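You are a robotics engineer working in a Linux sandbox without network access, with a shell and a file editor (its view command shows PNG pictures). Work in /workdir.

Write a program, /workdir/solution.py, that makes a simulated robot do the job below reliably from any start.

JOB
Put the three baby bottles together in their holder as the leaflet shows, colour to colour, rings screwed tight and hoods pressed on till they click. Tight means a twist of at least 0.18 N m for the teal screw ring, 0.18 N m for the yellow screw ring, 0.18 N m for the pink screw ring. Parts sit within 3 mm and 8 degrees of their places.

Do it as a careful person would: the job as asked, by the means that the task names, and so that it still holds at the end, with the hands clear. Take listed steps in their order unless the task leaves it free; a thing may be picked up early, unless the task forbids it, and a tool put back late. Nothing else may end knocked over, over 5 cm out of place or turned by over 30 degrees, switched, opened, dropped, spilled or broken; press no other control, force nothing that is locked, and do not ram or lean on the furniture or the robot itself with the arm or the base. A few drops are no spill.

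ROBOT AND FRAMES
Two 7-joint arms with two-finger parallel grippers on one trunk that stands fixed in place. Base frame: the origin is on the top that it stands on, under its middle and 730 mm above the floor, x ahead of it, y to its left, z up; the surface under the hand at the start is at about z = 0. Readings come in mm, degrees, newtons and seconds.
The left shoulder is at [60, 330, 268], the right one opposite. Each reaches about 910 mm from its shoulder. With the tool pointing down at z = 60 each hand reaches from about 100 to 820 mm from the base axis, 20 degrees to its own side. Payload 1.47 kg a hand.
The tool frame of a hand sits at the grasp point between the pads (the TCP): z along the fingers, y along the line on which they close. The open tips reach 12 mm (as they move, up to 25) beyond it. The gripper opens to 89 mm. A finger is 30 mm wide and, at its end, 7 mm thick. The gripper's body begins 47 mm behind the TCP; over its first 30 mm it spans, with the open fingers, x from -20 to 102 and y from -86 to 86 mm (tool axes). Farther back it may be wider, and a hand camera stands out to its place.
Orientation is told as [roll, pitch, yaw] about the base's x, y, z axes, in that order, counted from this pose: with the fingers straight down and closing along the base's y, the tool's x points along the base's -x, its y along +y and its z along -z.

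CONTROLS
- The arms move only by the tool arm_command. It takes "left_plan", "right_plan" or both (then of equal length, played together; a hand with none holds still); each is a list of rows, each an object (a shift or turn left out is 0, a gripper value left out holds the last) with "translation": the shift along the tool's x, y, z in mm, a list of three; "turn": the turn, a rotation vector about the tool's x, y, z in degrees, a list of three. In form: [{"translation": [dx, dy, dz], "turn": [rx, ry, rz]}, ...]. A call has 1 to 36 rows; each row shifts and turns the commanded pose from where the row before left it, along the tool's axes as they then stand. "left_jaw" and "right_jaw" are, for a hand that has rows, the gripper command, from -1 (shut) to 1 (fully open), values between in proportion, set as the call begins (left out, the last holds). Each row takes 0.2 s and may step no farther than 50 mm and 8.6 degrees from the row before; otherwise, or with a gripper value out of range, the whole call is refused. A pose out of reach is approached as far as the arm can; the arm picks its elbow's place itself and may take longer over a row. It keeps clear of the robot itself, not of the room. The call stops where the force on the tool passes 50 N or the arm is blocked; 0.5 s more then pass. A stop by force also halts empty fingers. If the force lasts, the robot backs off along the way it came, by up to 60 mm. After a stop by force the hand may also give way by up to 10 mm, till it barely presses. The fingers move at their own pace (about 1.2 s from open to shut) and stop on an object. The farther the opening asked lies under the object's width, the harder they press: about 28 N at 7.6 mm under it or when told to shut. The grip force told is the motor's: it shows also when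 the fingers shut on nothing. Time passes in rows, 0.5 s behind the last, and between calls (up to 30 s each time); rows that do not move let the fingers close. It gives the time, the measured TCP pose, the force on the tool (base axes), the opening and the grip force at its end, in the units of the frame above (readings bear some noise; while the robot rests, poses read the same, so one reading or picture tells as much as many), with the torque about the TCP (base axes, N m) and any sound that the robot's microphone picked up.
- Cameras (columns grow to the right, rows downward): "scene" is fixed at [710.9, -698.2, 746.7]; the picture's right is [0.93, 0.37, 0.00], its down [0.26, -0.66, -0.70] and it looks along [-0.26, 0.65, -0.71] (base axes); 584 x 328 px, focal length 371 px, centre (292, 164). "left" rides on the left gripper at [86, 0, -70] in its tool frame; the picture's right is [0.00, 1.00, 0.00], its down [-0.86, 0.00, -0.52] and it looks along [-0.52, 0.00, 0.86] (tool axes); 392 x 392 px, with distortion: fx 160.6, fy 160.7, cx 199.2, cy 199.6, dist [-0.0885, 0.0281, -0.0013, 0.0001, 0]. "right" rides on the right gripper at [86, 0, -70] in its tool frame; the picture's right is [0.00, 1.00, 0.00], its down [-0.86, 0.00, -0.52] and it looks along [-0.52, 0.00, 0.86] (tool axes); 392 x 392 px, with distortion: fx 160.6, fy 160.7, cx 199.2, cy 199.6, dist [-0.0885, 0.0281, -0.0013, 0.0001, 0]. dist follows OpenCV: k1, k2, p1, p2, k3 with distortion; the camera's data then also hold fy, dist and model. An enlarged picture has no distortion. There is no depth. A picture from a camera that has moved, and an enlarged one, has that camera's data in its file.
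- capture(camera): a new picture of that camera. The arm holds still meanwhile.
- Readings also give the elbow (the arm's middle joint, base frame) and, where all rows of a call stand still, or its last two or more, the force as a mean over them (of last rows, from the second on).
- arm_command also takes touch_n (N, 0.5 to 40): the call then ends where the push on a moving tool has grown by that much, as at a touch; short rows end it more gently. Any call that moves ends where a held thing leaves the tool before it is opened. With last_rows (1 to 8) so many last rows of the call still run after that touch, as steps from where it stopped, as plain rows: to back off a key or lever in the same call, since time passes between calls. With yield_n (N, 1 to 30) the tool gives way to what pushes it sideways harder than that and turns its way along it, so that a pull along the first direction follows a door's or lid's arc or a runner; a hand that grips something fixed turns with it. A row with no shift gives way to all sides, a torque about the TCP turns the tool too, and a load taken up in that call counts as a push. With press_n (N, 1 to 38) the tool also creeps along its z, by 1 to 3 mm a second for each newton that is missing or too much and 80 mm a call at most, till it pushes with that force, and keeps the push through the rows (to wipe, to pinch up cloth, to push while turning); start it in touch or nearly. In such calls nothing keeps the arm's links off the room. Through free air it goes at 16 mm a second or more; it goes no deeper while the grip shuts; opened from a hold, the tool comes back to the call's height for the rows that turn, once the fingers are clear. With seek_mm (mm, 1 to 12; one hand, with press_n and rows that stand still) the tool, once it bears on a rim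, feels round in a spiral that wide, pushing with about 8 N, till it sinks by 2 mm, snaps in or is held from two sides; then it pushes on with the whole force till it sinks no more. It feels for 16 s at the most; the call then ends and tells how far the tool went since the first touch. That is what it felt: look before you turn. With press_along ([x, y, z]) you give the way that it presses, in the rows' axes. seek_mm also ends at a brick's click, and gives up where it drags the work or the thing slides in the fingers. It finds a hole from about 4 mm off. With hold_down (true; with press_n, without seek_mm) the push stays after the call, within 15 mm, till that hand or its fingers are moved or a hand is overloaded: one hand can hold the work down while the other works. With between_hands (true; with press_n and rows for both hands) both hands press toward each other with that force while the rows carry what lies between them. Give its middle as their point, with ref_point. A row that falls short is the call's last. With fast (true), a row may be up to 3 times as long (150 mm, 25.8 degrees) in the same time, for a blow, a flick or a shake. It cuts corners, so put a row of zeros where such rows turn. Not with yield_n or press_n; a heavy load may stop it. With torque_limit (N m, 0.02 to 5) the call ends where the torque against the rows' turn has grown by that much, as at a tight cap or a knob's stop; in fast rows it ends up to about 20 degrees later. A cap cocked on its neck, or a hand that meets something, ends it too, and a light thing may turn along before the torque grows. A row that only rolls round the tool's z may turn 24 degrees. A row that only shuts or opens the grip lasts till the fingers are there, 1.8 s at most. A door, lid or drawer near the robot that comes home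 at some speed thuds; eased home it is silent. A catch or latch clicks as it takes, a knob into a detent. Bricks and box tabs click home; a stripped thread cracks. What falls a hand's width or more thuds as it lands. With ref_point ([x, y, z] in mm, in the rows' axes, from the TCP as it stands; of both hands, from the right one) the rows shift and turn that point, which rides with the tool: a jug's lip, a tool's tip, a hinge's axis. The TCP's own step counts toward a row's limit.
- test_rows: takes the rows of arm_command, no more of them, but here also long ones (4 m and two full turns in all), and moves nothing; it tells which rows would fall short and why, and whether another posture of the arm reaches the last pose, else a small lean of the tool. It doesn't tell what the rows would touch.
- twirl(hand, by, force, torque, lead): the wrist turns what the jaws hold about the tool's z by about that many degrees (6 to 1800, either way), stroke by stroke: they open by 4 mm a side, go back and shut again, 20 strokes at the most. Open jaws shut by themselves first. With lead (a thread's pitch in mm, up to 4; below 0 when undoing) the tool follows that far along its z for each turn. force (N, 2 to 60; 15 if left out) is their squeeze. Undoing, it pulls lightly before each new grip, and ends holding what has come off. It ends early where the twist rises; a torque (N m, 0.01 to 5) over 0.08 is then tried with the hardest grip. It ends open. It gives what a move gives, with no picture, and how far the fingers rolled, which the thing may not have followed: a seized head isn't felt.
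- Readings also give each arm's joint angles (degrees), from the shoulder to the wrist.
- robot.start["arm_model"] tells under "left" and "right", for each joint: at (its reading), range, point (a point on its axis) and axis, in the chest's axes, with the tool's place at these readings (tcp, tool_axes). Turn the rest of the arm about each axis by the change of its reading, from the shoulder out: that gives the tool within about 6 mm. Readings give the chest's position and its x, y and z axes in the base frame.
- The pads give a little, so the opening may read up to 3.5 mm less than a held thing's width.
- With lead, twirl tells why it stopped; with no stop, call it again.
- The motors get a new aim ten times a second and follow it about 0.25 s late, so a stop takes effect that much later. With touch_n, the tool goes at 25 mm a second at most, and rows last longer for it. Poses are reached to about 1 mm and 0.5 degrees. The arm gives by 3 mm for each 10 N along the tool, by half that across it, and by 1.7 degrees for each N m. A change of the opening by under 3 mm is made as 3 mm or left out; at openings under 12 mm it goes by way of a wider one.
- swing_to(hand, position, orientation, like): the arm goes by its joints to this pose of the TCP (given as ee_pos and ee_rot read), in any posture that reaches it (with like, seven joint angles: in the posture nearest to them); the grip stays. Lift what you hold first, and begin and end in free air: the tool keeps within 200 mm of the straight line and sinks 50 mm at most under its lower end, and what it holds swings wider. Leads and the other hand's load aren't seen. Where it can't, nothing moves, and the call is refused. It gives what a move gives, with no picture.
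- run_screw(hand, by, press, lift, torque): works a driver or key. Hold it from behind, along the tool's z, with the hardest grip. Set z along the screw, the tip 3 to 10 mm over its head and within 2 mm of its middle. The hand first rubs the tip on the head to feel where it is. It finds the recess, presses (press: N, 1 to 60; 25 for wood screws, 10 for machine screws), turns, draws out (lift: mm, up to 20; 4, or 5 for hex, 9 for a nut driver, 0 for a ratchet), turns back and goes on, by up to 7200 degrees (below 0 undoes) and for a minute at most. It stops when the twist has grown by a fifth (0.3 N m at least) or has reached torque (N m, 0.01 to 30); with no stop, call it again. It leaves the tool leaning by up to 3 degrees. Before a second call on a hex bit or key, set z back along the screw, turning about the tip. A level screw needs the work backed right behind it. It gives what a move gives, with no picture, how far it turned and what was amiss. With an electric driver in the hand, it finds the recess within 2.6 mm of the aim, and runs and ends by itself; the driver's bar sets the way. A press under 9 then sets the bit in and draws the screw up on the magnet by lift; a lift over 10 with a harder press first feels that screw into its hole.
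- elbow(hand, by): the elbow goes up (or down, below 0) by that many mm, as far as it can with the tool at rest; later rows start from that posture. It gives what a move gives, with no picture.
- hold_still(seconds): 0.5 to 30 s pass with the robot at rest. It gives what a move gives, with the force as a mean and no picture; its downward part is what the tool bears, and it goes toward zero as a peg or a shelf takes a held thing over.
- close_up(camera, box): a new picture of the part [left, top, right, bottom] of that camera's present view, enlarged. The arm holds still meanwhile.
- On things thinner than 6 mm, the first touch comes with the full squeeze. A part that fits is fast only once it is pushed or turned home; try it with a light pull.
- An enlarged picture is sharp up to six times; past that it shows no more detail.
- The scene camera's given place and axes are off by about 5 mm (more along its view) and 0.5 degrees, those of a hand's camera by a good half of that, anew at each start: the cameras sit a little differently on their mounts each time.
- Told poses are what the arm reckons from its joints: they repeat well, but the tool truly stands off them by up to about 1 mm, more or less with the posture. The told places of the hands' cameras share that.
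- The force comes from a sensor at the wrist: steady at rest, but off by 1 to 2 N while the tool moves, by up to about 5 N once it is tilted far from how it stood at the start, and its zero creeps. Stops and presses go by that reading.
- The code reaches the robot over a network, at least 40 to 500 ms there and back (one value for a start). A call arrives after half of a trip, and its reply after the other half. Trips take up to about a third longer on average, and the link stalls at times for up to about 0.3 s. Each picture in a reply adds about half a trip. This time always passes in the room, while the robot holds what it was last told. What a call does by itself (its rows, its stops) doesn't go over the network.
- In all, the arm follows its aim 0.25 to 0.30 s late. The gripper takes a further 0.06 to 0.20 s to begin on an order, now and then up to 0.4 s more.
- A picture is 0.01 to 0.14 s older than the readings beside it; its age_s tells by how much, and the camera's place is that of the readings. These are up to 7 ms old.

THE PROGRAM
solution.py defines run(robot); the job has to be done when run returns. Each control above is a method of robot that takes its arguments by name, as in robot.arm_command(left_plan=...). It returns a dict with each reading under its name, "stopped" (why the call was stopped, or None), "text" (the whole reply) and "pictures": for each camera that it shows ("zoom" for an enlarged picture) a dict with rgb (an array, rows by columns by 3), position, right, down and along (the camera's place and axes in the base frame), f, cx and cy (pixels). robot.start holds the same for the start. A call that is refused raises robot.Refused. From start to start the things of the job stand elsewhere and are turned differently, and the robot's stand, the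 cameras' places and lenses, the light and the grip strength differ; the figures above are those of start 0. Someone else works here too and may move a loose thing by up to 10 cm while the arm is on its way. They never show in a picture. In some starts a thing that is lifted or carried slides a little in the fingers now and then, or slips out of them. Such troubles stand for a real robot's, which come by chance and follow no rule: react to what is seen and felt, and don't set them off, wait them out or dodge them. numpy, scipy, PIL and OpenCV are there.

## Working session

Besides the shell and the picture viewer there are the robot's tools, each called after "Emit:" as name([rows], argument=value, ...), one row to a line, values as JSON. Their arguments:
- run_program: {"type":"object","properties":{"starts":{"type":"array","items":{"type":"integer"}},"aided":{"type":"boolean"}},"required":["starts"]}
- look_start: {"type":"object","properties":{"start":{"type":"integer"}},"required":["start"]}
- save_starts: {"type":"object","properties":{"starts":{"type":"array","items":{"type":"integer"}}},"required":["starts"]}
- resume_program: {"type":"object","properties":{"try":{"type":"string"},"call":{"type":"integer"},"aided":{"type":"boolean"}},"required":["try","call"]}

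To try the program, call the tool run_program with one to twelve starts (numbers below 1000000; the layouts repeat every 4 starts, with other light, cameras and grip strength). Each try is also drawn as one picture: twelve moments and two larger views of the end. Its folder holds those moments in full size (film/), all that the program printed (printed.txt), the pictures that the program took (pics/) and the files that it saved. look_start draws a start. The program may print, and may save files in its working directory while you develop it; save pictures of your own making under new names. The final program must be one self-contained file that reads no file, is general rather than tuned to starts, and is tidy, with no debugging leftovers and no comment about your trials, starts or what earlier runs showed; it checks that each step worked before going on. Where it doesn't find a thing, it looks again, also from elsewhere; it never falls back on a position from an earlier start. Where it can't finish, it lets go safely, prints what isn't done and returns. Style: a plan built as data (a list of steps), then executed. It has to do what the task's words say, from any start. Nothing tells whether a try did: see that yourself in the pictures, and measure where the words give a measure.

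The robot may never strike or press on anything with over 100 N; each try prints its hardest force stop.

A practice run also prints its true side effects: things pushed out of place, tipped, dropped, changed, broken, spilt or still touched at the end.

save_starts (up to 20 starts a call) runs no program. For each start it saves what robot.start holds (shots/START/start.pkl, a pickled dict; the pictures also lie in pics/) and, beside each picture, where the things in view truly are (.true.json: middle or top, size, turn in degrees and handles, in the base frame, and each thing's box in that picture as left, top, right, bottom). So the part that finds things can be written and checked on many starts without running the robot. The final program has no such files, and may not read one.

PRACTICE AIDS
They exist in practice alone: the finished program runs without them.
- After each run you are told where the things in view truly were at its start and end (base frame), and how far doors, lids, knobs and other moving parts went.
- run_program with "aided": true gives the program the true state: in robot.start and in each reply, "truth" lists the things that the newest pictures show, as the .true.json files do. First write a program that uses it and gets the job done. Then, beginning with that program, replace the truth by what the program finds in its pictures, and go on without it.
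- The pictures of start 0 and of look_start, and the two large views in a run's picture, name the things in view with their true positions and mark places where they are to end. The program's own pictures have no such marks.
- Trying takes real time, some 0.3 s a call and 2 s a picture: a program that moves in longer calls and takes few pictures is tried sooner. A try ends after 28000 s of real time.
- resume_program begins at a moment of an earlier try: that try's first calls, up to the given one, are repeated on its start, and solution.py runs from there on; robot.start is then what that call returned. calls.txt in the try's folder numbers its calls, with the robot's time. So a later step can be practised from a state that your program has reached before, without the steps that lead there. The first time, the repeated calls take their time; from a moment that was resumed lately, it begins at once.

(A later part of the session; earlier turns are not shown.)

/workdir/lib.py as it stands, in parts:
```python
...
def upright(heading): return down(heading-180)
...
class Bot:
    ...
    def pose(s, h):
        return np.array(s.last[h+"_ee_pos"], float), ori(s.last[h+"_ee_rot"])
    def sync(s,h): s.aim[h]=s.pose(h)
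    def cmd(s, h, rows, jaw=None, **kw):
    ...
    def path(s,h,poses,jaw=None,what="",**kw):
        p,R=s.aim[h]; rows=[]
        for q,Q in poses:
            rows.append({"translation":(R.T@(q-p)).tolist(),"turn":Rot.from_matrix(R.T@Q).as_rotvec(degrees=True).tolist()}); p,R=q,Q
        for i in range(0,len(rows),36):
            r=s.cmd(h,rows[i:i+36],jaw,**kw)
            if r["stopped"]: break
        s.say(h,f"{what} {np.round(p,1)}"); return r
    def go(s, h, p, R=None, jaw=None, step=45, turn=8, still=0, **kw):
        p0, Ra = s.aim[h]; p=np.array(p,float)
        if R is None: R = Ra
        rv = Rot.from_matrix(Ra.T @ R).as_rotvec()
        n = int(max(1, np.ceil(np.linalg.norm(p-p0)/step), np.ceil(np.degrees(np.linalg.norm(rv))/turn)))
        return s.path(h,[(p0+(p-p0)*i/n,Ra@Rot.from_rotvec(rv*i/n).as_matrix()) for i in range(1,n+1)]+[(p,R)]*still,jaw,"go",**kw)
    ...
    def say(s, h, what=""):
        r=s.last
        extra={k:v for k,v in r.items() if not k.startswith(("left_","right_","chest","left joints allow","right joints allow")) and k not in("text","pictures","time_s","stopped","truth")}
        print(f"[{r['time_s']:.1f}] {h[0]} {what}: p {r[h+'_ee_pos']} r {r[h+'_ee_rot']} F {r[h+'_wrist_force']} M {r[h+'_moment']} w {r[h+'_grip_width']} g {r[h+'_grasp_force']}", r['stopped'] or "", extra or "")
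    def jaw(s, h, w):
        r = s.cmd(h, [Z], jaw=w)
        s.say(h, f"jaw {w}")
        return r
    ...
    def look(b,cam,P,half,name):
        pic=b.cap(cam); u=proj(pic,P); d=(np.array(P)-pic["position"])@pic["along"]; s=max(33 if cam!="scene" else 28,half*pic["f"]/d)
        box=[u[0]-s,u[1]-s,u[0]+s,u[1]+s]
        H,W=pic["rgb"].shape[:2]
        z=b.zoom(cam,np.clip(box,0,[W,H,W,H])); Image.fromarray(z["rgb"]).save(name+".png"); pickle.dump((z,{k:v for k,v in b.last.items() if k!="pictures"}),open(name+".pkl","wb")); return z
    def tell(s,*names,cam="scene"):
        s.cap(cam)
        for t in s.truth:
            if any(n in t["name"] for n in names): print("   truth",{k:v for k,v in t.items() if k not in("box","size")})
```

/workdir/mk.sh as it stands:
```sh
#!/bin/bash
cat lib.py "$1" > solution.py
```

View /workdir/pics/m.png

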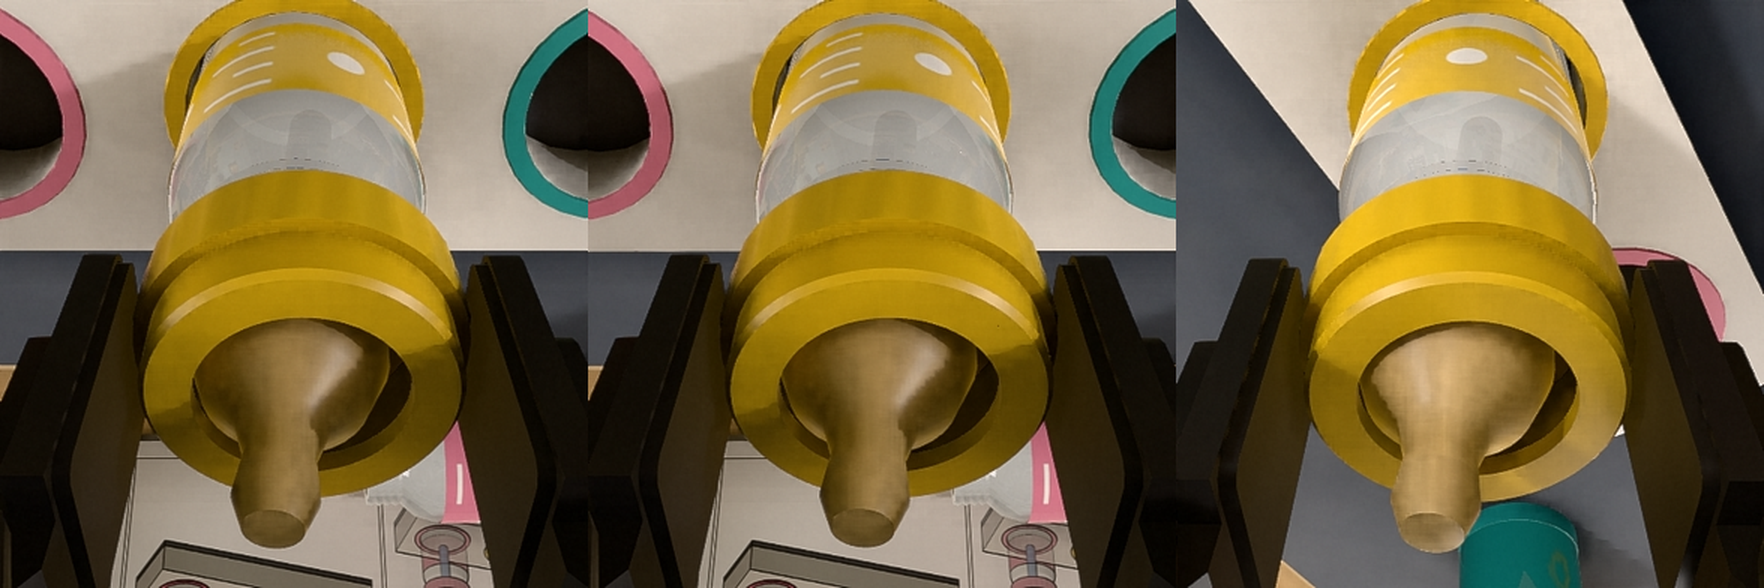

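```bash
cd /workdir; cat > e5.py <<'EOF'
def run(robot):
    b = Bot(robot); h="left"
    b.say(h)
    T=np.array([430.9,17.6])
    b.go(h,[*T,150],upright(0))
    for z in np.arange(147,120,-2):
        b.go(h,[*T,z],step=3,still=1)
        if b.last[h+"_wrist_force"][2]>5: break
    b.tell("yellow screw","yellow vent","nipple")
    b.look(h,b.pose(h)[0]-[0,0,30],50,"a")
    if b.pose(h)[0][2]>139: return
    for i in range(8):
        b.cmd(h,[{"turn":[0,0,10]}]*2,press_n=6,torque_limit=0.25); b.say(h,"turn")
        b.tell("yellow screw","yellow vent")
    b.look(h,b.pose(h)[0]-[0,0,30],50,"c")
EOF
./mk.sh e5.py
```

```text
(no output)
```

Emit:
resume_program(try="runs/007_start1", call=57, aided=true)

```text
start 1: the program ran to its end; ended at 114 s after 9 calls; force stops 0; side effects: wb ring yellow is still touched; picture: runs/009_start1/film.png
truly, at the start (base frame, mm): bottle holder middle [431.0, 17.0, 26.0], turned 91.0 degrees; teal vented bottle middle [379.0, -283.0, 57.0], turned 91.0 degrees; vent tube middle [489.0, -197.0, 43.0], turned 91.0 degrees; bottle nipple middle [354.0, 232.0, 29.0], turned 91.0 degrees; yellow vented bottle middle [380.0, -368.0, 57.0], turned 91.0 degrees; vent tube middle [489.0, -282.0, 43.0], turned 91.0 degrees; bottle nipple middle [353.0, 317.0, 29.0], turned 91.0 degrees; pink vented bottle middle [379.0, -198.0, 57.0], turned 91.0 degrees; vent tube middle [490.0, -367.0, 43.0], turned 91.0 degrees; bottle nipple middle [352.0, 402.0, 29.0], turned 91.0 degrees; teal screw ring middle [437.0, 402.0, 20.0], turned 1.0 degrees; teal bottle hood middle [529.0, 233.0, 33.0], turned 1.0 degrees; yellow screw ring middle [439.0, 232.0, 20.0], turned 1.0 degrees; yellow bottle hood middle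 [528.0, 318.0, 33.0], turned 1.0 degrees; pink screw ring middle [438.0, 317.0, 20.0], turned 1.0 degrees; pink bottle hood middle [527.0, 403.0, 33.0], turned 1.0 degrees
truly, at the end (base frame, mm): bottle holder middle [431.0, 17.0, 26.0], turned 91.0 degrees; teal vented bottle middle [352.0, -182.0, 57.0], turned 129.0 degrees; vent tube middle [489.0, -197.0, 43.0], turned 91.0 degrees; bottle nipple middle [431.0, 19.0, 135.0], turned 91.0 degrees; yellow vented bottle middle [432.0, 17.0, 63.0], turned 91.0 degrees; bottle nipple middle [353.0, 317.0, 29.0], turned 91.0 degrees; pink vented bottle middle [282.0, -58.0, 26.0], turned -178.0 degrees; vent tube middle [490.0, -367.0, 43.0], turned 91.0 degrees; bottle nipple middle [352.0, 402.0, 29.0], turned 91.0 degrees; teal screw ring middle [437.0, 402.0, 20.0], turned 1.0 degrees; teal bottle hood middle [529.0, 233.0, 33.0], turned 1.0 degrees; yellow screw ring middle [432.0, 17.0, 125.0], turned 1.0 degrees; yellow bottle hood middle [528.0, 318.0, 33.0], turned 1.0 degrees; pink screw ring middle [438.0, 317.0, 20.0], turned 1.0 degrees; pink bottle hood middle [527.0, 403.0, 33.0], turned 1.0 degrees; grey project board middle [471.0, 18.0, 23.0], turned 91.0 degrees
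.5]], 'axis': [[0.0, 0.0, -1.0], [-0.8264, 0.563, 0.0], [0.1666, 0.2445, -0.9552], [-0.5419, 0.832, 0.1185], [-0.7799, -0.5504, 0.2979], [-0.5766, 0.8171, 0.0002], [0.0004, 0.0001, 1.0]], 'slides': [False, False, False, False, False, False, False], 'tcp': [407.8, 522.2, 18.7], 'tool_axes': [[-1.0, 0.0001, 0.0004], [0.0001, 1.0, -0.0001], [-0.0004, -0.0001, -1.0]]}, 'right': {'at': [36.47, 12.66, 6.23, 81.68, -1.36, 85.73, -137.38], 'range': [[-175.0, 175.0], [-116.0, 118.0], [-175.0, 175.0], [-3.0, 181.0], [-175.0, 175.0], [-95.0, 178.0], [-175.0, 175.0]], 'point': [[60.0, -330.0, 0.0], [60.0, -330.0, 0.0], [111.6, -291.8, 285.9], [149.2, -257.0, 274.5], [405.9, -23.0, 326.2], [405.9, -23.0, 326.2], [461.8, 28.5, 229.2]], 'axis': [[0.0, 0.0, 1.0], [-0.5944, 0.8042, 0.0], [0.1763, 0.1303, 0.9757], [-0.676, 0.7365, 0.0238], [0.7335, 0.6756, -0.0744], [-0.6775, 0.7355, 0.0001], [-0.0001, 0.0001, -1.0]], 'slides': [False, False, False, False, False, False, False], 'tcp': [461.8, 28.5, 79.4], 'tool_axes': [[-1.0, -0.0005, 0.0001], [-0.0005, 1.0, 0.0001], [-0.0001, 0.0001, -1.0]]}}}
[104.4] l go [430.9  17.6 150. ]: p [430.1, 16.4, 149.7] r [0.1, 0.1, -179.8] F [0.1, 0.4, -0.2] M [-0.08, 0.0, 0.0] w 52.8 g 27.4  
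[105.8] l go [430.9  17.6 147. ]: p [430.6, 16.4, 147.3] r [0.1, 0.1, -179.8] F [0.2, 0.2, -0.3] M [-0.04, 0.02, 0.01] w 52.8 g 27.6  
[107.2] l go [430.9  17.6 145. ]: p [430.4, 16.5, 145.1] r [0.1, 0.1, -179.8] F [0.4, 0.2, -0.1] M [-0.05, 0.05, 0.0] w 52.8 g 27.6  
[108.6] l go [430.9  17.6 143. ]: p [430.5, 16.4, 142.9] r [0.1, 0.1, -179.8] F [0.6, 0.4, 0.1] M [-0.06, 0.09, 0.0] w 52.8 g 26.9  
[110.8] l go [430.9  17.6 141. ]: p [430.5, 17.0, 141.3] r [0.0, 0.2, -179.8] F [0.6, 0.4, 2.3] M [-0.03, 0.0, 0.0] w 52.8 g 27.5  
[112.2] l go [430.9  17.6 139. ]: p [430.8, 16.6, 141.1] r [0.0, 0.2, -179.8] F [0.0, 0.4, 5.9] M [0.1, 0.04, 0.01] w 52.8 g 27.4  
   truth {'name': 'bottle nipple', 'centre': [431.0, 19.0, 135.0], 'yaw': 91.0, 'tilt': 2, 'foot_top_z': [115.0, 155.0]}
   truth {'name': 'yellow vented bottle', 'centre': [432.0, 17.0, 63.0], 'yaw': 91.0, 'tilt': 0, 'foot_top_z': [15.0, 111.0]}
   truth {'name': 'bottle nipple', 'centre': [353.0, 317.0, 29.0], 'yaw': 91.0, 'tilt': 0, 'foot_top_z': [9.0, 48.0]}
   truth {'name': 'bottle nipple', 'centre': [352.0, 402.0, 29.0], 'yaw': 91.0, 'tilt': 0, 'foot_top_z': [9.0, 48.0]}
   truth {'name': 'yellow screw ring', 'centre': [432.0, 17.0, 125.0], 'yaw': 1.0, 'tilt': 0, 'foot_top_z': [115.0, 136.0]}
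```

```bash
cd /workdir; sed -i 's/"stopped","truth")/"stopped","truth","arm_model")/; s/"right joints allow"))/"right joints allow","stopped in"))/' lib.py; head -c 200 runs/009_start1/printed.txt; cat > e5.py <<'EOF'
def run(robot):
    b = Bot(robot); h="left"
    b.say(h)
    T=np.array([430.9,17.6])
    for z in (165,160,155,150,146,143):
        e=b.pose(h)[0]-b.aim[h][0]
        b.go(h,[*(T-e[:2]*(z<165)),z],upright(0))
    b.go(h,b.aim[h][0]-[0,0,6],step=1.5,touch_n=2)
    b.tell("yellow screw","yellow vent","nipple")
    for rad in (1.0,1.5,2.0):
        p=b.aim[h][0]; R=b.aim[h][1]
        poses=[(p+rad*np.array([np.cos(a),np.sin(a),0]),R) for a in np.radians(np.arange(0,720,60))]+[(p,R)]
        b.path(h,poses,press_n=3,what="wiggle")
        b.tell("yellow screw","yellow vent","nipple")
    b.look(h,b.pose(h)[0]-[0,0,30],50,"a")
    if b.pose(h)[0][2]>139: return
    for i in range(6):
        b.cmd(h,[{"turn":[0,0,10]}]*2,press_n=6,torque_limit=0.25); b.say(h,"turn")
        b.tell("yellow screw","yellow vent")
    b.look(h,b.pose(h)[0]-[0,0,30],50,"c")
EOF
./mk.sh e5.py
```

```text
[102.0] l : p [431.6, 17.1, 200.2] r [0.1, 0.1, -179.8] F [0.3, 0.1, -0.2] M [-0.02, 0.03, 0.0] w 52.8 g 27.9  {'3.05 times; it has an f, cx and cy of its own': '', 'arm_model': {'left': {'at': [-55.7
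```

Emit:
resume_program(try="runs/007_start1", call=57, aided=true)

```text
start 1: the program ran to its end; ended at 141 s after 30 calls; force stops 0; side effects: wb ring yellow is still touched; picture: runs/010_start1/film.png
truly, at the start (base frame, mm): bottle holder middle [431.0, 17.0, 26.0], turned 91.0 degrees; teal vented bottle middle [379.0, -283.0, 57.0], turned 91.0 degrees; vent tube middle [489.0, -197.0, 43.0], turned 91.0 degrees; bottle nipple middle [354.0, 232.0, 29.0], turned 91.0 degrees; yellow vented bottle middle [380.0, -368.0, 57.0], turned 91.0 degrees; vent tube middle [489.0, -282.0, 43.0], turned 91.0 degrees; bottle nipple middle [353.0, 317.0, 29.0], turned 91.0 degrees; pink vented bottle middle [379.0, -198.0, 57.0], turned 91.0 degrees; vent tube middle [490.0, -367.0, 43.0], turned 91.0 degrees; bottle nipple middle [352.0, 402.0, 29.0], turned 91.0 degrees; teal screw ring middle [437.0, 402.0, 20.0], turned 1.0 degrees; teal bottle hood middle [529.0, 233.0, 33.0], turned 1.0 degrees; yellow screw ring middle [439.0, 232.0, 20.0], turned 1.0 degrees; yellow bottle hood middle [528.0, 318.0, 33.0], turned 1.0 degrees; pink screw ring middle [438.0, 317.0, 20.0], turned 1.0 degrees; pink bottle hood middle [527.0, 403.0, 33.0], turned 1.0 degrees
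truly, at the end (base frame, mm): bottle holder middle [431.0, 17.0, 26.0], turned 91.0 degrees; teal vented bottle middle [352.0, -182.0, 57.0], turned 129.0 degrees; vent tube middle [489.0, -197.0, 43.0], turned 91.0 degrees; bottle nipple middle [432.0, 17.0, 134.0], turned 88.0 degrees; yellow vented bottle middle [432.0, 16.0, 63.0], turned 82.0 degrees; bottle nipple middle [353.0, 317.0, 29.0], turned 91.0 degrees; pink vented bottle middle [282.0, -58.0, 26.0], turned -178.0 degrees; vent tube middle [490.0, -367.0, 43.0], turned 91.0 degrees; bottle nipple middle [352.0, 402.0, 29.0], turned 91.0 degrees; teal screw ring middle [437.0, 402.0, 20.0], turned 1.0 degrees; teal bottle hood middle [529.0, 233.0, 33.0], turned 1.0 degrees; yellow screw ring middle [432.0, 16.0, 116.0], turned -119.0 degrees; yellow bottle hood middle [528.0, 318.0, 33.0], turned 1.0 degrees; pink screw ring middle [438.0, 317.0, 20.0], turned 1.0 degrees; pink bottle hood middle [527.0, 403.0, 33.0], turned 1.0 degrees; grey project board middle [471.0, 18.0, 23.0], turned 91.0 degrees
0], 'yaw': 91.0, 'tilt': 0, 'foot_top_z': [9.0, 48.0]}
   truth {'name': 'bottle nipple', 'centre': [352.0, 402.0, 29.0], 'yaw': 91.0, 'tilt': 0, 'foot_top_z': [9.0, 48.0]}
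   truth {'name': 'yellow screw ring', 'centre': [431.0, 18.0, 117.0], 'yaw': 1.0, 'tilt': 0, 'foot_top_z': [106.0, 128.0]}
[128.4] l turn: p [431.9, 16.7, 132.5] r [0.1, 0.2, 160.0] F [-0.9, 1.0, 7.0] M [0.04, 0.11, 0.01] w 52.8 g 27.4  
   truth {'name': 'yellow vented bottle', 'centre': [432.0, 16.0, 63.0], 'yaw': 85.0, 'tilt': 0, 'foot_top_z': [15.0, 111.0]}
   truth {'name': 'yellow screw ring', 'centre': [433.0, 16.0, 117.0], 'yaw': -20.0, 'tilt': 0, 'foot_top_z': [106.0, 127.0]}
[130.5] l turn: p [432.0, 16.8, 132.4] r [0.0, 0.3, 140.3] F [0.0, 0.0, 5.9] M [-0.14, 0.07, 0.01] w 52.8 g 27.4  
   truth {'name': 'yellow vented bottle', 'centre': [433.0, 16.0, 63.0], 'yaw': 84.0, 'tilt': 0, 'foot_top_z': [15.0, 111.0]}
   truth {'name': 'yellow screw ring', 'centre': [433.0, 16.0, 116.0], 'yaw': -39.0, 'tilt': 0, 'foot_top_z': [106.0, 127.0]}
[132.5] l turn: p [432.3, 17.1, 132.3] r [0.0, 0.2, 120.1] F [-0.2, 0.6, 5.2] M [-0.15, 0.11, 0.02] w 52.8 g 26.9  
   truth {'name': 'yellow vented bottle', 'centre': [433.0, 16.0, 63.0], 'yaw': 84.0, 'tilt': 0, 'foot_top_z': [15.0, 111.0]}
   truth {'name': 'yellow screw ring', 'centre': [433.0, 16.0, 116.0], 'yaw': -59.0, 'tilt': 0, 'foot_top_z': [106.0, 127.0]}
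[134.6] l turn: p [432.2, 17.3, 132.1] r [-0.1, 0.3, 100.3] F [0.0, -0.1, 5.4] M [-0.1, 0.1, 0.02] w 52.8 g 28.1  
   truth {'name': 'yellow vented bottle', 'centre': [433.0, 17.0, 63.0], 'yaw': 84.0, 'tilt': 0, 'foot_top_z': [15.0, 111.0]}
   truth {'name': 'yellow screw ring', 'centre': [432.0, 17.0, 116.0], 'yaw': -79.0, 'tilt': 0, 'foot_top_z': [106.0, 127.0]}
[136.6] l turn: p [432.3, 17.0, 132.0] r [-0.1, 0.1, 80.3] F [0.6, 0.8, 4.8] M [-0.03, 0.03, 0.02] w 52.8 g 27.2  
   truth {'name': 'yellow vented bottle', 'centre': [432.0, 16.0, 63.0], 'yaw': 83.0, 'tilt': 0, 'foot_top_z': [15.0, 111.0]}
   truth {'name': 'yellow screw ring', 'centre': [432.0, 16.0, 116.0], 'yaw': -99.0, 'tilt': 0, 'foot_top_z': [105.0, 127.0]}
[138.7] l turn: p [432.3, 17.1, 131.8] r [-0.1, 0.0, 60.2] F [0.5, 1.1, 5.3] M [0.02, 0.08, 0.03] w 52.8 g 27.1  
   truth {'name': 'yellow vented bottle', 'centre': [432.0, 16.0, 63.0], 'yaw': 82.0, 'tilt': 0, 'foot_top_z': [15.0, 111.0]}
   truth {'name': 'yellow screw ring', 'centre': [432.0, 16.0, 116.0], 'yaw': -119.0, 'tilt': 0, 'foot_top_z': [105.0, 127.0]}
```

```bash
cd /workdir; grep -v "29.0\], 'yaw" runs/010_start1/printed.txt | cut -c1-190
```

```text
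[102.0] l : p [431.7, 17.1, 200.0] r [0.1, 0.1, -179.8] F [0.3, 0.1, -0.2] M [-0.02, 0.03, 0.0] w 52.8 g 27.7  {'3.05 times; it has an f, cx and cy of its own': ''}
[104.2] l go [430.9  17.6 165. ]: p [430.6, 16.5, 165.2] r [0.1, 0.1, -179.8] F [0.4, 0.3, -0.2] M [-0.04, 0.05, 0.0] w 52.8 g 27.1  
[105.5] l go [431.2  18.7 160. ]: p [430.7, 18.1, 160.5] r [0.1, 0.0, -179.8] F [0.1, 0.2, -0.1] M [-0.04, 0.01, 0.0] w 52.8 g 27.5  
[106.6] l go [431.4  18.2 155. ]: p [431.1, 17.5, 154.9] r [0.1, 0.0, -179.8] F [0.5, 0.5, 0.0] M [-0.07, 0.08, 0.0] w 52.8 g 27.9  
[107.8] l go [431.2  18.3 150. ]: p [431.4, 17.5, 150.1] r [0.1, 0.1, -179.8] F [0.4, 0.5, -0.1] M [-0.08, 0.05, -0.01] w 52.8 g 26.9  
[109.1] l go [430.7  18.4 146. ]: p [430.3, 17.1, 146.6] r [0.1, 0.1, -179.8] F [0.3, -0.1, -0.2] M [0.0, 0.03, -0.01] w 52.8 g 27.7  
[110.3] l go [431.3  18.9 143. ]: p [431.4, 17.8, 143.2] r [0.1, 0.1, -179.8] F [0.3, 0.2, 0.1] M [-0.03, 0.03, -0.01] w 52.8 g 27.4  
[112.1] l go [431.3  18.9 137. ]: p [430.7, 18.1, 137.3] r [0.1, 0.0, -179.8] F [0.3, 0.2, 0.0] M [-0.04, 0.03, 0.01] w 52.8 g 27.4  
   truth {'name': 'bottle nipple', 'centre': [431.0, 18.0, 135.0], 'yaw': 91.0, 'tilt': 0, 'foot_top_z': [115.0, 154.0]}
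   truth {'name': 'yellow vented bottle', 'centre': [432.0, 17.0, 63.0], 'yaw': 91.0, 'tilt': 0, 'foot_top_z': [15.0, 111.0]}
   truth {'name': 'yellow screw ring', 'centre': [432.0, 18.0, 122.0], 'yaw': 1.0, 'tilt': 0, 'foot_top_z': [111.0, 132.0]}
[116.3] l wiggle [431.3  18.9 137. ]: p [430.9, 18.0, 132.7] r [0.0, 0.1, -179.8] F [0.4, 1.2, 3.2] M [0.02, 0.05, 0.0] w 52.8 g 27.4  
   truth {'name': 'bottle nipple', 'centre': [431.0, 18.0, 135.0], 'yaw': 97.0, 'tilt': 0, 'foot_top_z': [115.0, 154.0]}
   truth {'name': 'yellow vented bottle', 'centre': [431.0, 18.0, 63.0], 'yaw': 91.0, 'tilt': 0, 'foot_top_z': [15.0, 111.0]}
   truth {'name': 'yellow screw ring', 'centre': [432.0, 18.0, 117.0], 'yaw': 1.0, 'tilt': 0, 'foot_top_z': [106.0, 127.0]}
[120.6] l wiggle [430.9  18.  132.7]: p [430.8, 18.0, 132.8] r [-0.2, -0.1, -179.9] F [0.0, 0.9, 2.9] M [0.05, 0.05, 0.0] w 52.8 g 27.4  
   truth {'name': 'bottle nipple', 'centre': [431.0, 18.0, 135.0], 'yaw': 97.0, 'tilt': 0, 'foot_top_z': [115.0, 154.0]}
   truth {'name': 'yellow vented bottle', 'centre': [431.0, 18.0, 63.0], 'yaw': 91.0, 'tilt': 0, 'foot_top_z': [15.0, 111.0]}
   truth {'name': 'yellow screw ring', 'centre': [431.0, 18.0, 117.0], 'yaw': 1.0, 'tilt': 0, 'foot_top_z': [106.0, 128.0]}
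[124.9] l wiggle [430.8  18.  132.8]: p [430.5, 18.1, 132.7] r [-0.1, -0.1, -179.8] F [0.5, 0.6, 1.2] M [0.01, 0.03, -0.01] w 52.8 g 27.7  
   truth {'name': 'bottle nipple', 'centre': [431.0, 18.0, 135.0], 'yaw': 97.0, 'tilt': 0, 'foot_top_z': [115.0, 154.0]}
   truth {'name': 'yellow vented bottle', 'centre': [431.0, 18.0, 63.0], 'yaw': 91.0, 'tilt': 0, 'foot_top_z': [15.0, 111.0]}
   truth {'name': 'yellow screw ring', 'centre': [431.0, 18.0, 117.0], 'yaw': 1.0, 'tilt': 0, 'foot_top_z': [106.0, 128.0]}
[128.4] l turn: p [431.9, 16.7, 132.5] r [0.1, 0.2, 160.0] F [-0.9, 1.0, 7.0] M [0.04, 0.11, 0.01] w 52.8 g 27.4  
   truth {'name': 'yellow vented bottle', 'centre': [432.0, 16.0, 63.0], 'yaw': 85.0, 'tilt': 0, 'foot_top_z': [15.0, 111.0]}
   truth {'name': 'yellow screw ring', 'centre': [433.0, 16.0, 117.0], 'yaw': -20.0, 'tilt': 0, 'foot_top_z': [106.0, 127.0]}
[130.5] l turn: p [432.0, 16.8, 132.4] r [0.0, 0.3, 140.3] F [0.0, 0.0, 5.9] M [-0.14, 0.07, 0.01] w 52.8 g 27.4  
   truth {'name': 'yellow vented bottle', 'centre': [433.0, 16.0, 63.0], 'yaw': 84.0, 'tilt': 0, 'foot_top_z': [15.0, 111.0]}
   truth {'name': 'yellow screw ring', 'centre': [433.0, 16.0, 116.0], 'yaw': -39.0, 'tilt': 0, 'foot_top_z': [106.0, 127.0]}
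[132.5] l turn: p [432.3, 17.1, 132.3] r [0.0, 0.2, 120.1] F [-0.2, 0.6, 5.2] M [-0.15, 0.11, 0.02] w 52.8 g 26.9  
   truth {'name': 'yellow vented bottle', 'centre': [433.0, 16.0, 63.0], 'yaw': 84.0, 'tilt': 0, 'foot_top_z': [15.0, 111.0]}
   truth {'name': 'yellow screw ring', 'centre': [433.0, 16.0, 116.0], 'yaw': -59.0, 'tilt': 0, 'foot_top_z': [106.0, 127.0]}
[134.6] l turn: p [432.2, 17.3, 132.1] r [-0.1, 0.3, 100.3] F [0.0, -0.1, 5.4] M [-0.1, 0.1, 0.02] w 52.8 g 28.1  
   truth {'name': 'yellow vented bottle', 'centre': [433.0, 17.0, 63.0], 'yaw': 84.0, 'tilt': 0, 'foot_top_z': [15.0, 111.0]}
   truth {'name': 'yellow screw ring', 'centre': [432.0, 17.0, 116.0], 'yaw': -79.0, 'tilt': 0, 'foot_top_z': [106.0, 127.0]}
[136.6] l turn: p [432.3, 17.0, 132.0] r [-0.1, 0.1, 80.3] F [0.6, 0.8, 4.8] M [-0.03, 0.03, 0.02] w 52.8 g 27.2  
   truth {'name': 'yellow vented bottle', 'centre': [432.0, 16.0, 63.0], 'yaw': 83.0, 'tilt': 0, 'foot_top_z': [15.0, 111.0]}
   truth {'name': 'yellow screw ring', 'centre': [432.0, 16.0, 116.0], 'yaw': -99.0, 'tilt': 0, 'foot_top_z': [105.0, 127.0]}
[138.7] l turn: p [432.3, 17.1, 131.8] r [-0.1, 0.0, 60.2] F [0.5, 1.1, 5.3] M [0.02, 0.08, 0.03] w 52.8 g 27.1  
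   truth {'name': 'yellow vented bottle', 'centre': [432.0, 16.0, 63.0], 'yaw': 82.0, 'tilt': 0, 'foot_top_z': [15.0, 111.0]}
   truth {'name': 'yellow screw ring', 'centre': [432.0, 16.0, 116.0], 'yaw': -119.0, 'tilt': 0, 'foot_top_z': [105.0, 127.0]}
```

```bash
cd /workdir; tail -3 runs/010_start1/calls.txt; cat > e5.py <<'EOF'
def run(robot):
    b = Bot(robot); h="left"
    for k in range(5):
        b.jaw(h,62)
        b.cmd(h,[{"turn":[0,0,-20]}]*(6 if k==0 else 9)); b.say(h,"back")
        b.jaw(h,44)
        for i in range(3):
            r=b.cmd(h,[{"turn":[0,0,10]}]*6,press_n=8,torque_limit=0.25); b.say(h,"turn")
            b.tell("yellow screw","yellow vent")
            if r["stopped"]: break
        if r["stopped"]: break
    b.last=robot.hold_still(seconds=1); b.say(h,"hold")
    b.look(h,b.pose(h)[0]-[0,0,30],50,"c")
EOF
./mk.sh e5.py
```

```text
85 139.2 s capture
86 139.9 s capture
87 140.6 s close_up
```

Emit:
resume_program(try="runs/010_start1", call=87, aided=true)

```text
start 1: the program ran to its end; ended at 200 s after 35 calls; force stops 0; side effects: wb bottle yellow is still touched; wb ring yellow is still touched; picture: runs/011_start1/film.png
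truly, at the start (base frame, mm): bottle holder middle [431.0, 17.0, 26.0], turned 91.0 degrees; teal vented bottle middle [379.0, -283.0, 57.0], turned 91.0 degrees; vent tube middle [489.0, -197.0, 43.0], turned 91.0 degrees; bottle nipple middle [354.0, 232.0, 29.0], turned 91.0 degrees; yellow vented bottle middle [380.0, -368.0, 57.0], turned 91.0 degrees; vent tube middle [489.0, -282.0, 43.0], turned 91.0 degrees; bottle nipple middle [353.0, 317.0, 29.0], turned 91.0 degrees; pink vented bottle middle [379.0, -198.0, 57.0], turned 91.0 degrees; vent tube middle [490.0, -367.0, 43.0], turned 91.0 degrees; bottle nipple middle [352.0, 402.0, 29.0], turned 91.0 degrees; teal screw ring middle [437.0, 402.0, 20.0], turned 1.0 degrees; teal bottle hood middle [529.0, 233.0, 33.0], turned 1.0 degrees; yellow screw ring middle [439.0, 232.0, 20.0], turned 1.0 degrees; yellow bottle hood middle [528.0, 318.0, 33.0], turned 1.0 degrees; pink screw ring middle [438.0, 317.0, 20.0], turned 1.0 degrees; pink bottle hood middle [527.0, 403.0, 33.0], turned 1.0 degrees
truly, at the end (base frame, mm): bottle holder middle [431.0, 17.0, 26.0], turned 91.0 degrees; teal vented bottle middle [352.0, -182.0, 57.0], turned 129.0 degrees; vent tube middle [489.0, -197.0, 43.0], turned 91.0 degrees; bottle nipple middle [434.0, 17.0, 135.0], turned 27.0 degrees; yellow vented bottle middle [433.0, 18.0, 63.0], turned 21.0 degrees; bottle nipple middle [353.0, 317.0, 29.0], turned 91.0 degrees; pink vented bottle middle [282.0, -58.0, 26.0], turned -178.0 degrees; vent tube middle [490.0, -367.0, 43.0], turned 91.0 degrees; bottle nipple middle [352.0, 402.0, 29.0], turned 91.0 degrees; teal screw ring middle [437.0, 402.0, 20.0], turned 1.0 degrees; teal bottle hood middle [529.0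, 233.0, 33.0], turned 1.0 degrees; yellow screw ring middle [434.0, 17.0, 112.0], turned 19.0 degrees; yellow bottle hood middle [528.0, 318.0, 33.0], turned 1.0 degrees; pink screw ring middle [438.0, 317.0, 20.0], turned 1.0 degrees; pink bottle hood middle [527.0, 403.0, 33.0], turned 1.0 degrees; grey project board middle [471.0, 18.0, 23.0], turned 91.0 degrees
crew ring', 'centre': [431.0, 16.0, 113.0], 'yaw': -119.0, 'tilt': 1, 'foot_top_z': [102.0, 124.0]}
[173.0] l jaw 62: p [432.6, 16.4, 120.6] r [-0.4, -0.1, -0.2] F [-0.1, 0.5, -0.3] M [-0.09, -0.03, 0.0] w 62.3 g 0.0  
[175.9] l back: p [430.7, 17.7, 116.1] r [0.1, -0.2, -179.9] F [0.0, 0.5, -0.4] M [-0.08, 0.01, 0.0] w 62.3 g 0.1  
[178.1] l jaw 44: p [430.8, 17.8, 116.1] r [0.1, -0.2, -179.9] F [0.3, 0.1, -0.2] M [-0.03, 0.03, 0.0] w 52.4 g 27.7  
[180.3] l turn: p [432.6, 17.4, 115.1] r [-0.2, 0.2, 120.2] F [-0.6, 1.3, 6.7] M [0.05, 0.02, 0.03] w 52.4 g 27.8  
   truth {'name': 'yellow vented bottle', 'centre': [433.0, 16.0, 63.0], 'yaw': 65.0, 'tilt': 1, 'foot_top_z': [15.0, 112.0]}
   truth {'name': 'yellow screw ring', 'centre': [434.0, 16.0, 113.0], 'yaw': -179.0, 'tilt': 1, 'foot_top_z': [102.0, 124.0]}
[183.2] l turn: p [432.9, 16.8, 114.7] r [-0.4, 0.1, 60.3] F [0.2, 1.8, 10.4] M [-0.15, 0.13, 0.03] w 52.4 g 27.5  
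   truth {'name': 'yellow vented bottle', 'centre': [433.0, 16.0, 63.0], 'yaw': 63.0, 'tilt': 1, 'foot_top_z': [15.0, 111.0]}
   truth {'name': 'yellow screw ring', 'centre': [432.0, 15.0, 112.0], 'yaw': 121.0, 'tilt': 1, 'foot_top_z': [101.0, 123.0]}
[186.1] l turn: p [433.1, 16.1, 114.1] r [-0.5, -0.1, 0.1] F [0.8, -0.7, 8.4] M [-0.18, 0.12, 0.04] w 52.4 g 27.5  
   truth {'name': 'yellow vented bottle', 'centre': [432.0, 16.0, 63.0], 'yaw': 62.0, 'tilt': 1, 'foot_top_z': [15.0, 111.0]}
   truth {'name': 'yellow screw ring', 'centre': [432.0, 16.0, 112.0], 'yaw': 61.0, 'tilt': 1, 'foot_top_z': [101.0, 123.0]}
[188.7] l jaw 62: p [433.0, 16.2, 114.2] r [-0.5, -0.1, 0.0] F [0.3, 0.3, 0.2] M [-0.05, 0.02, 0.0] w 62.3 g 0.0  
[191.5] l back: p [430.6, 18.3, 109.2] r [0.1, -0.4, -179.8] F [-0.1, 0.2, 0.2] M [-0.02, -0.04, 0.0] w 62.3 g 0.0  
[193.7] l jaw 44: p [430.8, 17.5, 109.9] r [0.1, -0.3, 180.0] F [0.1, -0.2, 0.2] M [0.03, -0.01, 0.0] w 52.4 g 27.1  
[196.2] l turn: p [431.9, 18.0, 109.9] r [-0.2, -0.1, 138.5] F [-0.3, 0.1, 0.2] M [-0.08, 0.04, 0.0] w 52.4 g 27.1 stopped in row 5 (left hand): the torque grew by the amount asked; the commanded pose is now the measured one 
   truth {'name': 'yellow vented bottle', 'centre': [433.0, 18.0, 63.0], 'yaw': 21.0, 'tilt': 1, 'foot_top_z': [15.0, 112.0]}
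   truth {'name': 'yellow screw ring', 'centre': [433.0, 17.0, 112.0], 'yaw': 19.0, 'tilt': 1, 'foot_top_z': [101.0, 123.0]}
[198.9] l hold: p [432.2, 18.1, 109.8] r [-0.3, -0.1, 138.5] F [0.0, 0.3, 0.1] M [-0.1, 0.01, 0.0] w 52.4 g 27.2
```

```bash
cd /workdir; cut -c1-290 runs/011_start1/printed.txt; tail -4 runs/011_start1/calls.txt
```

```text
[142.8] l jaw 62: p [432.2, 17.3, 131.9] r [0.0, 0.1, 60.2] F [0.2, 0.4, 0.4] M [-0.07, 0.01, 0.0] w 61.6 g 0.1  
[145.0] l back: p [431.3, 18.4, 128.2] r [0.2, 0.0, -179.8] F [0.5, 0.3, 0.1] M [-0.05, 0.06, -0.01] w 61.6 g 0.0  
[146.6] l jaw 44: p [431.4, 18.3, 128.6] r [0.2, 0.0, 180.0] F [0.4, 0.1, 0.6] M [-0.04, 0.04, -0.01] w 52.8 g 22.9  
[148.8] l turn: p [432.5, 17.5, 127.9] r [-0.1, 0.0, 120.3] F [-0.3, 1.5, 7.3] M [0.03, -0.04, 0.01] w 52.8 g 22.7  
   truth {'name': 'yellow vented bottle', 'centre': [433.0, 17.0, 63.0], 'yaw': 78.0, 'tilt': 1, 'foot_top_z': [15.0, 112.0]}
   truth {'name': 'yellow screw ring', 'centre': [433.0, 16.0, 116.0], 'yaw': -179.0, 'tilt': 1, 'foot_top_z': [105.0, 127.0]}
[151.7] l turn: p [433.1, 17.3, 127.3] r [-0.3, 0.1, 60.0] F [0.0, 1.4, 8.7] M [-0.11, -0.01, 0.01] w 52.8 g 22.7  
   truth {'name': 'yellow vented bottle', 'centre': [433.0, 17.0, 63.0], 'yaw': 76.0, 'tilt': 0, 'foot_top_z': [15.0, 111.0]}
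   truth {'name': 'yellow screw ring', 'centre': [433.0, 16.0, 115.0], 'yaw': 121.0, 'tilt': 1, 'foot_top_z': [104.0, 126.0]}
[154.6] l turn: p [432.8, 16.3, 126.8] r [-0.3, -0.3, 0.0] F [2.0, -0.8, 6.0] M [-0.21, 0.0, 0.04] w 52.8 g 23.1  
   truth {'name': 'yellow vented bottle', 'centre': [432.0, 17.0, 63.0], 'yaw': 74.0, 'tilt': 0, 'foot_top_z': [15.0, 111.0]}
   truth {'name': 'yellow screw ring', 'centre': [432.0, 16.0, 115.0], 'yaw': 61.0, 'tilt': 1, 'foot_top_z': [104.0, 125.0]}
[157.3] l jaw 62: p [432.7, 16.5, 126.8] r [-0.3, -0.2, 0.0] F [0.4, 0.3, -0.1] M [-0.05, 0.05, 0.0] w 61.9 g 0.2  
[160.1] l back: p [430.5, 18.1, 121.8] r [0.0, -0.2, 180.0] F [0.2, 0.4, 0.0] M [-0.07, 0.02, 0.01] w 61.9 g 0.2  
[162.5] l jaw 44: p [430.8, 18.1, 122.2] r [-0.1, -0.2, -180.0] F [0.1, 0.0, 0.0] M [-0.02, -0.01, 0.0] w 52.8 g 27.4  
[164.7] l turn: p [432.3, 17.7, 121.5] r [-0.3, 0.2, 120.4] F [-0.5, 1.7, 7.1] M [0.13, 0.06, 0.02] w 52.8 g 27.3  
   truth {'name': 'yellow vented bottle', 'centre': [433.0, 17.0, 63.0], 'yaw': 72.0, 'tilt': 1, 'foot_top_z': [15.0, 112.0]}
   truth {'name': 'yellow screw ring', 'centre': [433.0, 16.0, 114.0], 'yaw': 1.0, 'tilt': 1, 'foot_top_z': [103.0, 125.0]}
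[167.6] l turn: p [433.1, 17.4, 120.9] r [-0.3, 0.2, 60.0] F [0.6, 0.5, 6.3] M [-0.11, -0.04, 0.04] w 52.8 g 27.4  
   truth {'name': 'yellow vented bottle', 'centre': [433.0, 16.0, 63.0], 'yaw': 70.0, 'tilt': 1, 'foot_top_z': [15.0, 111.0]}
   truth {'name': 'yellow screw ring', 'centre': [432.0, 16.0, 114.0], 'yaw': -59.0, 'tilt': 1, 'foot_top_z': [103.0, 124.0]}
[170.5] l turn: p [432.8, 16.1, 120.7] r [-0.2, -0.1, 0.0] F [1.5, 0.6, 6.5] M [-0.09, -0.02, 0.03] w 52.8 g 27.5  
   truth {'name': 'yellow vented bottle', 'centre': [432.0, 16.0, 63.0], 'yaw': 68.0, 'tilt': 1, 'foot_top_z': [15.0, 112.0]}
   truth {'name': 'yellow screw ring', 'centre': [431.0, 16.0, 113.0], 'yaw': -119.0, 'tilt': 1, 'foot_top_z': [102.0, 124.0]}
[173.0] l jaw 62: p [432.6, 16.4, 120.6] r [-0.4, -0.1, -0.2] F [-0.1, 0.5, -0.3] M [-0.09, -0.03, 0.0] w 62.3 g 0.0  
[175.9] l back: p [430.7, 17.7, 116.1] r [0.1, -0.2, -179.9] F [0.0, 0.5, -0.4] M [-0.08, 0.01, 0.0] w 62.3 g 0.1  
[178.1] l jaw 44: p [430.8, 17.8, 116.1] r [0.1, -0.2, -179.9] F [0.3, 0.1, -0.2] M [-0.03, 0.03, 0.0] w 52.4 g 27.7  
[180.3] l turn: p [432.6, 17.4, 115.1] r [-0.2, 0.2, 120.2] F [-0.6, 1.3, 6.7] M [0.05, 0.02, 0.03] w 52.4 g 27.8  
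   truth {'name': 'yellow vented bottle', 'centre': [433.0, 16.0, 63.0], 'yaw': 65.0, 'tilt': 1, 'foot_top_z': [15.0, 112.0]}
   truth {'name': 'yellow screw ring', 'centre': [434.0, 16.0, 113.0], 'yaw': -179.0, 'tilt': 1, 'foot_top_z': [102.0, 124.0]}
[183.2] l turn: p [432.9, 16.8, 114.7] r [-0.4, 0.1, 60.3] F [0.2, 1.8, 10.4] M [-0.15, 0.13, 0.03] w 52.4 g 27.5  
   truth {'name': 'yellow vented bottle', 'centre': [433.0, 16.0, 63.0], 'yaw': 63.0, 'tilt': 1, 'foot_top_z': [15.0, 111.0]}
   truth {'name': 'yellow screw ring', 'centre': [432.0, 15.0, 112.0], 'yaw': 121.0, 'tilt': 1, 'foot_top_z': [101.0, 123.0]}
[186.1] l turn: p [433.1, 16.1, 114.1] r [-0.5, -0.1, 0.1] F [0.8, -0.7, 8.4] M [-0.18, 0.12, 0.04] w 52.4 g 27.5  
   truth {'name': 'yellow vented bottle', 'centre': [432.0, 16.0, 63.0], 'yaw': 62.0, 'tilt': 1, 'foot_top_z': [15.0, 111.0]}
   truth {'name': 'yellow screw ring', 'centre': [432.0, 16.0, 112.0], 'yaw': 61.0, 'tilt': 1, 'foot_top_z': [101.0, 123.0]}
[188.7] l jaw 62: p [433.0, 16.2, 114.2] r [-0.5, -0.1, 0.0] F [0.3, 0.3, 0.2] M [-0.05, 0.02, 0.0] w 62.3 g 0.0  
[191.5] l back: p [430.6, 18.3, 109.2] r [0.1, -0.4, -179.8] F [-0.1, 0.2, 0.2] M [-0.02, -0.04, 0.0] w 62.3 g 0.0  
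[193.7] l jaw 44: p [430.8, 17.5, 109.9] r [0.1, -0.3, 180.0] F [0.1, -0.2, 0.2] M [0.03, -0.01, 0.0] w 52.4 g 27.1  
[196.2] l turn: p [431.9, 18.0, 109.9] r [-0.2, -0.1, 138.5] F [-0.3, 0.1, 0.2] M [-0.08, 0.04, 0.0] w 52.4 g 27.1 stopped in row 5 (left hand): the torque grew by the amount asked; the commanded pose is now the measured one 
   truth {'name': 'yellow vented bottle', 'centre': [433.0, 18.0, 63.0], 'yaw': 21.0, 'tilt': 1, 'foot_top_z': [15.0, 112.0]}
   truth {'name': 'yellow screw ring', 'centre': [433.0, 17.0, 112.0], 'yaw': 19.0, 'tilt': 1, 'foot_top_z': [101.0, 123.0]}
[198.9] l hold: p [432.2, 18.1, 109.8] r [-0.3, -0.1, 138.5] F [0.0, 0.3, 0.1] M [-0.1, 0.01, 0.0] w 52.4 g 27.2  
119 196.7 s capture
120 198.9 s hold_still
121 199.4 s capture
122 200.0 s close_up
```

```bash
cd /workdir; grep -n "188\.\|191\." runs/011_start1/calls.txt; cat >> lib.py <<'EOF'
def settle(b,h,p,R,n=3,tol=0.5,**kw):
    for i in range(n):
        b.go(h,p,R,**kw)
        e=b.pose(h)[0]-b.aim[h][0]
        if np.linalg.norm(e)<tol: break
        b.aim[h]=(b.aim[h][0]+e*(1 if np.linalg.norm(e)>1.5 else .7),b.aim[h][1])
EOF
cat > e5.py <<'EOF'
def run(robot):
    b = Bot(robot); h="left"
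    b.go(h,b.aim[h][0]+[0,0,20]); b.sync(h)
    settle(b,h,[431.5,17,127],upright(0))
    b.jaw(h,44)
    b.cmd(h,[Z]*8,press_n=8); b.say(h,"press")
    for P,n in ((8,14),(15,5),(25,5)):
        for i in range(n):
            r=b.cmd(h,[{"turn":[0,0,2.5]}]*4+[Z]*2,press_n=P,hold_down=True); b.say(h,f"turn {P}")
            b.tell("yellow screw","yellow vent")
EOF
./mk.sh e5.py
```

```text
115:115 188.7 s arm_command
116:116 191.5 s arm_command
```

Emit:
resume_program(try="runs/011_start1", call=116, aided=true)

```text
start 1: the program ran to its end; ended at 268 s after 52 calls; force stops 0; side effects: wb bottle yellow is still touched; wb ring yellow is still touched; picture: runs/012_start1/film.png
truly, at the start (base frame, mm): bottle holder middle [431.0, 17.0, 26.0], turned 91.0 degrees; teal vented bottle middle [379.0, -283.0, 57.0], turned 91.0 degrees; vent tube middle [489.0, -197.0, 43.0], turned 91.0 degrees; bottle nipple middle [354.0, 232.0, 29.0], turned 91.0 degrees; yellow vented bottle middle [380.0, -368.0, 57.0], turned 91.0 degrees; vent tube middle [489.0, -282.0, 43.0], turned 91.0 degrees; bottle nipple middle [353.0, 317.0, 29.0], turned 91.0 degrees; pink vented bottle middle [379.0, -198.0, 57.0], turned 91.0 degrees; vent tube middle [490.0, -367.0, 43.0], turned 91.0 degrees; bottle nipple middle [352.0, 402.0, 29.0], turned 91.0 degrees; teal screw ring middle [437.0, 402.0, 20.0], turned 1.0 degrees; teal bottle hood middle [529.0, 233.0, 33.0], turned 1.0 degrees; yellow screw ring middle [439.0, 232.0, 20.0], turned 1.0 degrees; yellow bottle hood middle [528.0, 318.0, 33.0], turned 1.0 degrees; pink screw ring middle [438.0, 317.0, 20.0], turned 1.0 degrees; pink bottle hood middle [527.0, 403.0, 33.0], turned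 1.0 degrees
truly, at the end (base frame, mm): bottle holder middle [433.0, 16.0, 26.0], turned 90.0 degrees; teal vented bottle middle [352.0, -182.0, 57.0], turned 129.0 degrees; vent tube middle [489.0, -197.0, 43.0], turned 91.0 degrees; bottle nipple middle [433.0, 16.0, 134.0], turned -66.0 degrees; yellow vented bottle middle [434.0, 16.0, 63.0], turned -71.0 degrees; bottle nipple middle [354.0, 316.0, 29.0], turned 91.0 degrees; pink vented bottle middle [282.0, -58.0, 26.0], turned -178.0 degrees; vent tube middle [490.0, -367.0, 43.0], turned 91.0 degrees; bottle nipple middle [353.0, 401.0, 29.0], turned 91.0 degrees; teal screw ring middle [438.0, 402.0, 20.0], turned 1.0 degrees; teal bottle hood middle [529.0, 233.0, 33.0], turned 1.0 degrees; yellow screw ring middle [434.0, 16.0, 111.0], turned -162.0 degrees; yellow bottle hood middle [529.0, 318.0, 33.0], turned 1.0 degrees; pink screw ring middle [439.0, 317.0, 20.0], turned 1.0 degrees; pink bottle hood middle [528.0, 403.0, 33.0], turned 1.0 degrees; grey project board middle [472.0, 17.0, 23.0], turned 91.0 degrees
 
   truth {'name': 'yellow vented bottle', 'centre': [434.0, 16.0, 63.0], 'yaw': -14.0, 'tilt': 0, 'foot_top_z': [15.0, 111.0]}
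   truth {'name': 'yellow screw ring', 'centre': [434.0, 16.0, 111.0], 'yaw': -105.0, 'tilt': 0, 'foot_top_z': [100.0, 121.0]}
[253.1] l turn 15: p [434.3, 16.0, 121.6] r [0.2, -0.5, -9.7] F [-1.8, 3.3, 14.4] M [0.03, 0.01, 0.09] w 51.3 g 23.8  
   truth {'name': 'yellow vented bottle', 'centre': [434.0, 17.0, 63.0], 'yaw': -24.0, 'tilt': 1, 'foot_top_z': [15.0, 111.0]}
   truth {'name': 'yellow screw ring', 'centre': [434.0, 16.0, 111.0], 'yaw': -115.0, 'tilt': 1, 'foot_top_z': [100.0, 122.0]}
[256.0] l turn 25: p [436.0, 15.7, 113.2] r [0.4, -0.7, -19.4] F [-1.9, 4.1, 19.0] M [0.06, 0.05, 0.16] w 51.7 g 24.1  
   truth {'name': 'yellow vented bottle', 'centre': [434.0, 17.0, 63.0], 'yaw': -31.0, 'tilt': 1, 'foot_top_z': [15.0, 111.0]}
   truth {'name': 'yellow screw ring', 'centre': [434.0, 16.0, 111.0], 'yaw': -122.0, 'tilt': 1, 'foot_top_z': [100.0, 121.0]}
[258.9] l turn 25: p [436.3, 14.7, 111.8] r [0.3, -0.9, -29.5] F [-3.1, 4.5, 25.7] M [0.07, 0.19, 0.13] w 51.3 g 22.6  
   truth {'name': 'yellow vented bottle', 'centre': [434.0, 16.0, 63.0], 'yaw': -41.0, 'tilt': 1, 'foot_top_z': [15.0, 111.0]}
   truth {'name': 'yellow screw ring', 'centre': [434.0, 16.0, 111.0], 'yaw': -132.0, 'tilt': 0, 'foot_top_z': [100.0, 121.0]}
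[261.8] l turn 25: p [436.1, 13.8, 111.7] r [0.3, -0.6, -39.5] F [-2.9, 4.5, 25.7] M [0.03, 0.03, 0.08] w 51.3 g 23.2  
   truth {'name': 'yellow vented bottle', 'centre': [434.0, 16.0, 63.0], 'yaw': -51.0, 'tilt': 1, 'foot_top_z': [14.0, 111.0]}
   truth {'name': 'yellow screw ring', 'centre': [434.0, 15.0, 111.0], 'yaw': -142.0, 'tilt': 1, 'foot_top_z': [100.0, 121.0]}
[264.7] l turn 25: p [435.6, 14.2, 111.6] r [0.3, -0.6, -49.7] F [-3.5, 4.1, 24.9] M [-0.04, 0.3, 0.13] w 51.3 g 23.1  
   truth {'name': 'yellow vented bottle', 'centre': [434.0, 17.0, 63.0], 'yaw': -61.0, 'tilt': 1, 'foot_top_z': [15.0, 111.0]}
   truth {'name': 'yellow screw ring', 'centre': [434.0, 16.0, 111.0], 'yaw': -152.0, 'tilt': 1, 'foot_top_z': [100.0, 121.0]}
[267.5] l turn 25: p [435.3, 13.6, 111.5] r [0.3, -0.7, -59.9] F [-1.6, 1.6, 22.7] M [-0.03, 0.24, 0.13] w 51.3 g 23.2  
   truth {'name': 'yellow vented bottle', 'centre': [434.0, 16.0, 63.0], 'yaw': -71.0, 'tilt': 0, 'foot_top_z': [15.0, 111.0]}
   truth {'name': 'yellow screw ring', 'centre': [434.0, 16.0, 111.0], 'yaw': -162.0, 'tilt': 0, 'foot_top_z': [100.0, 121.0]}
```

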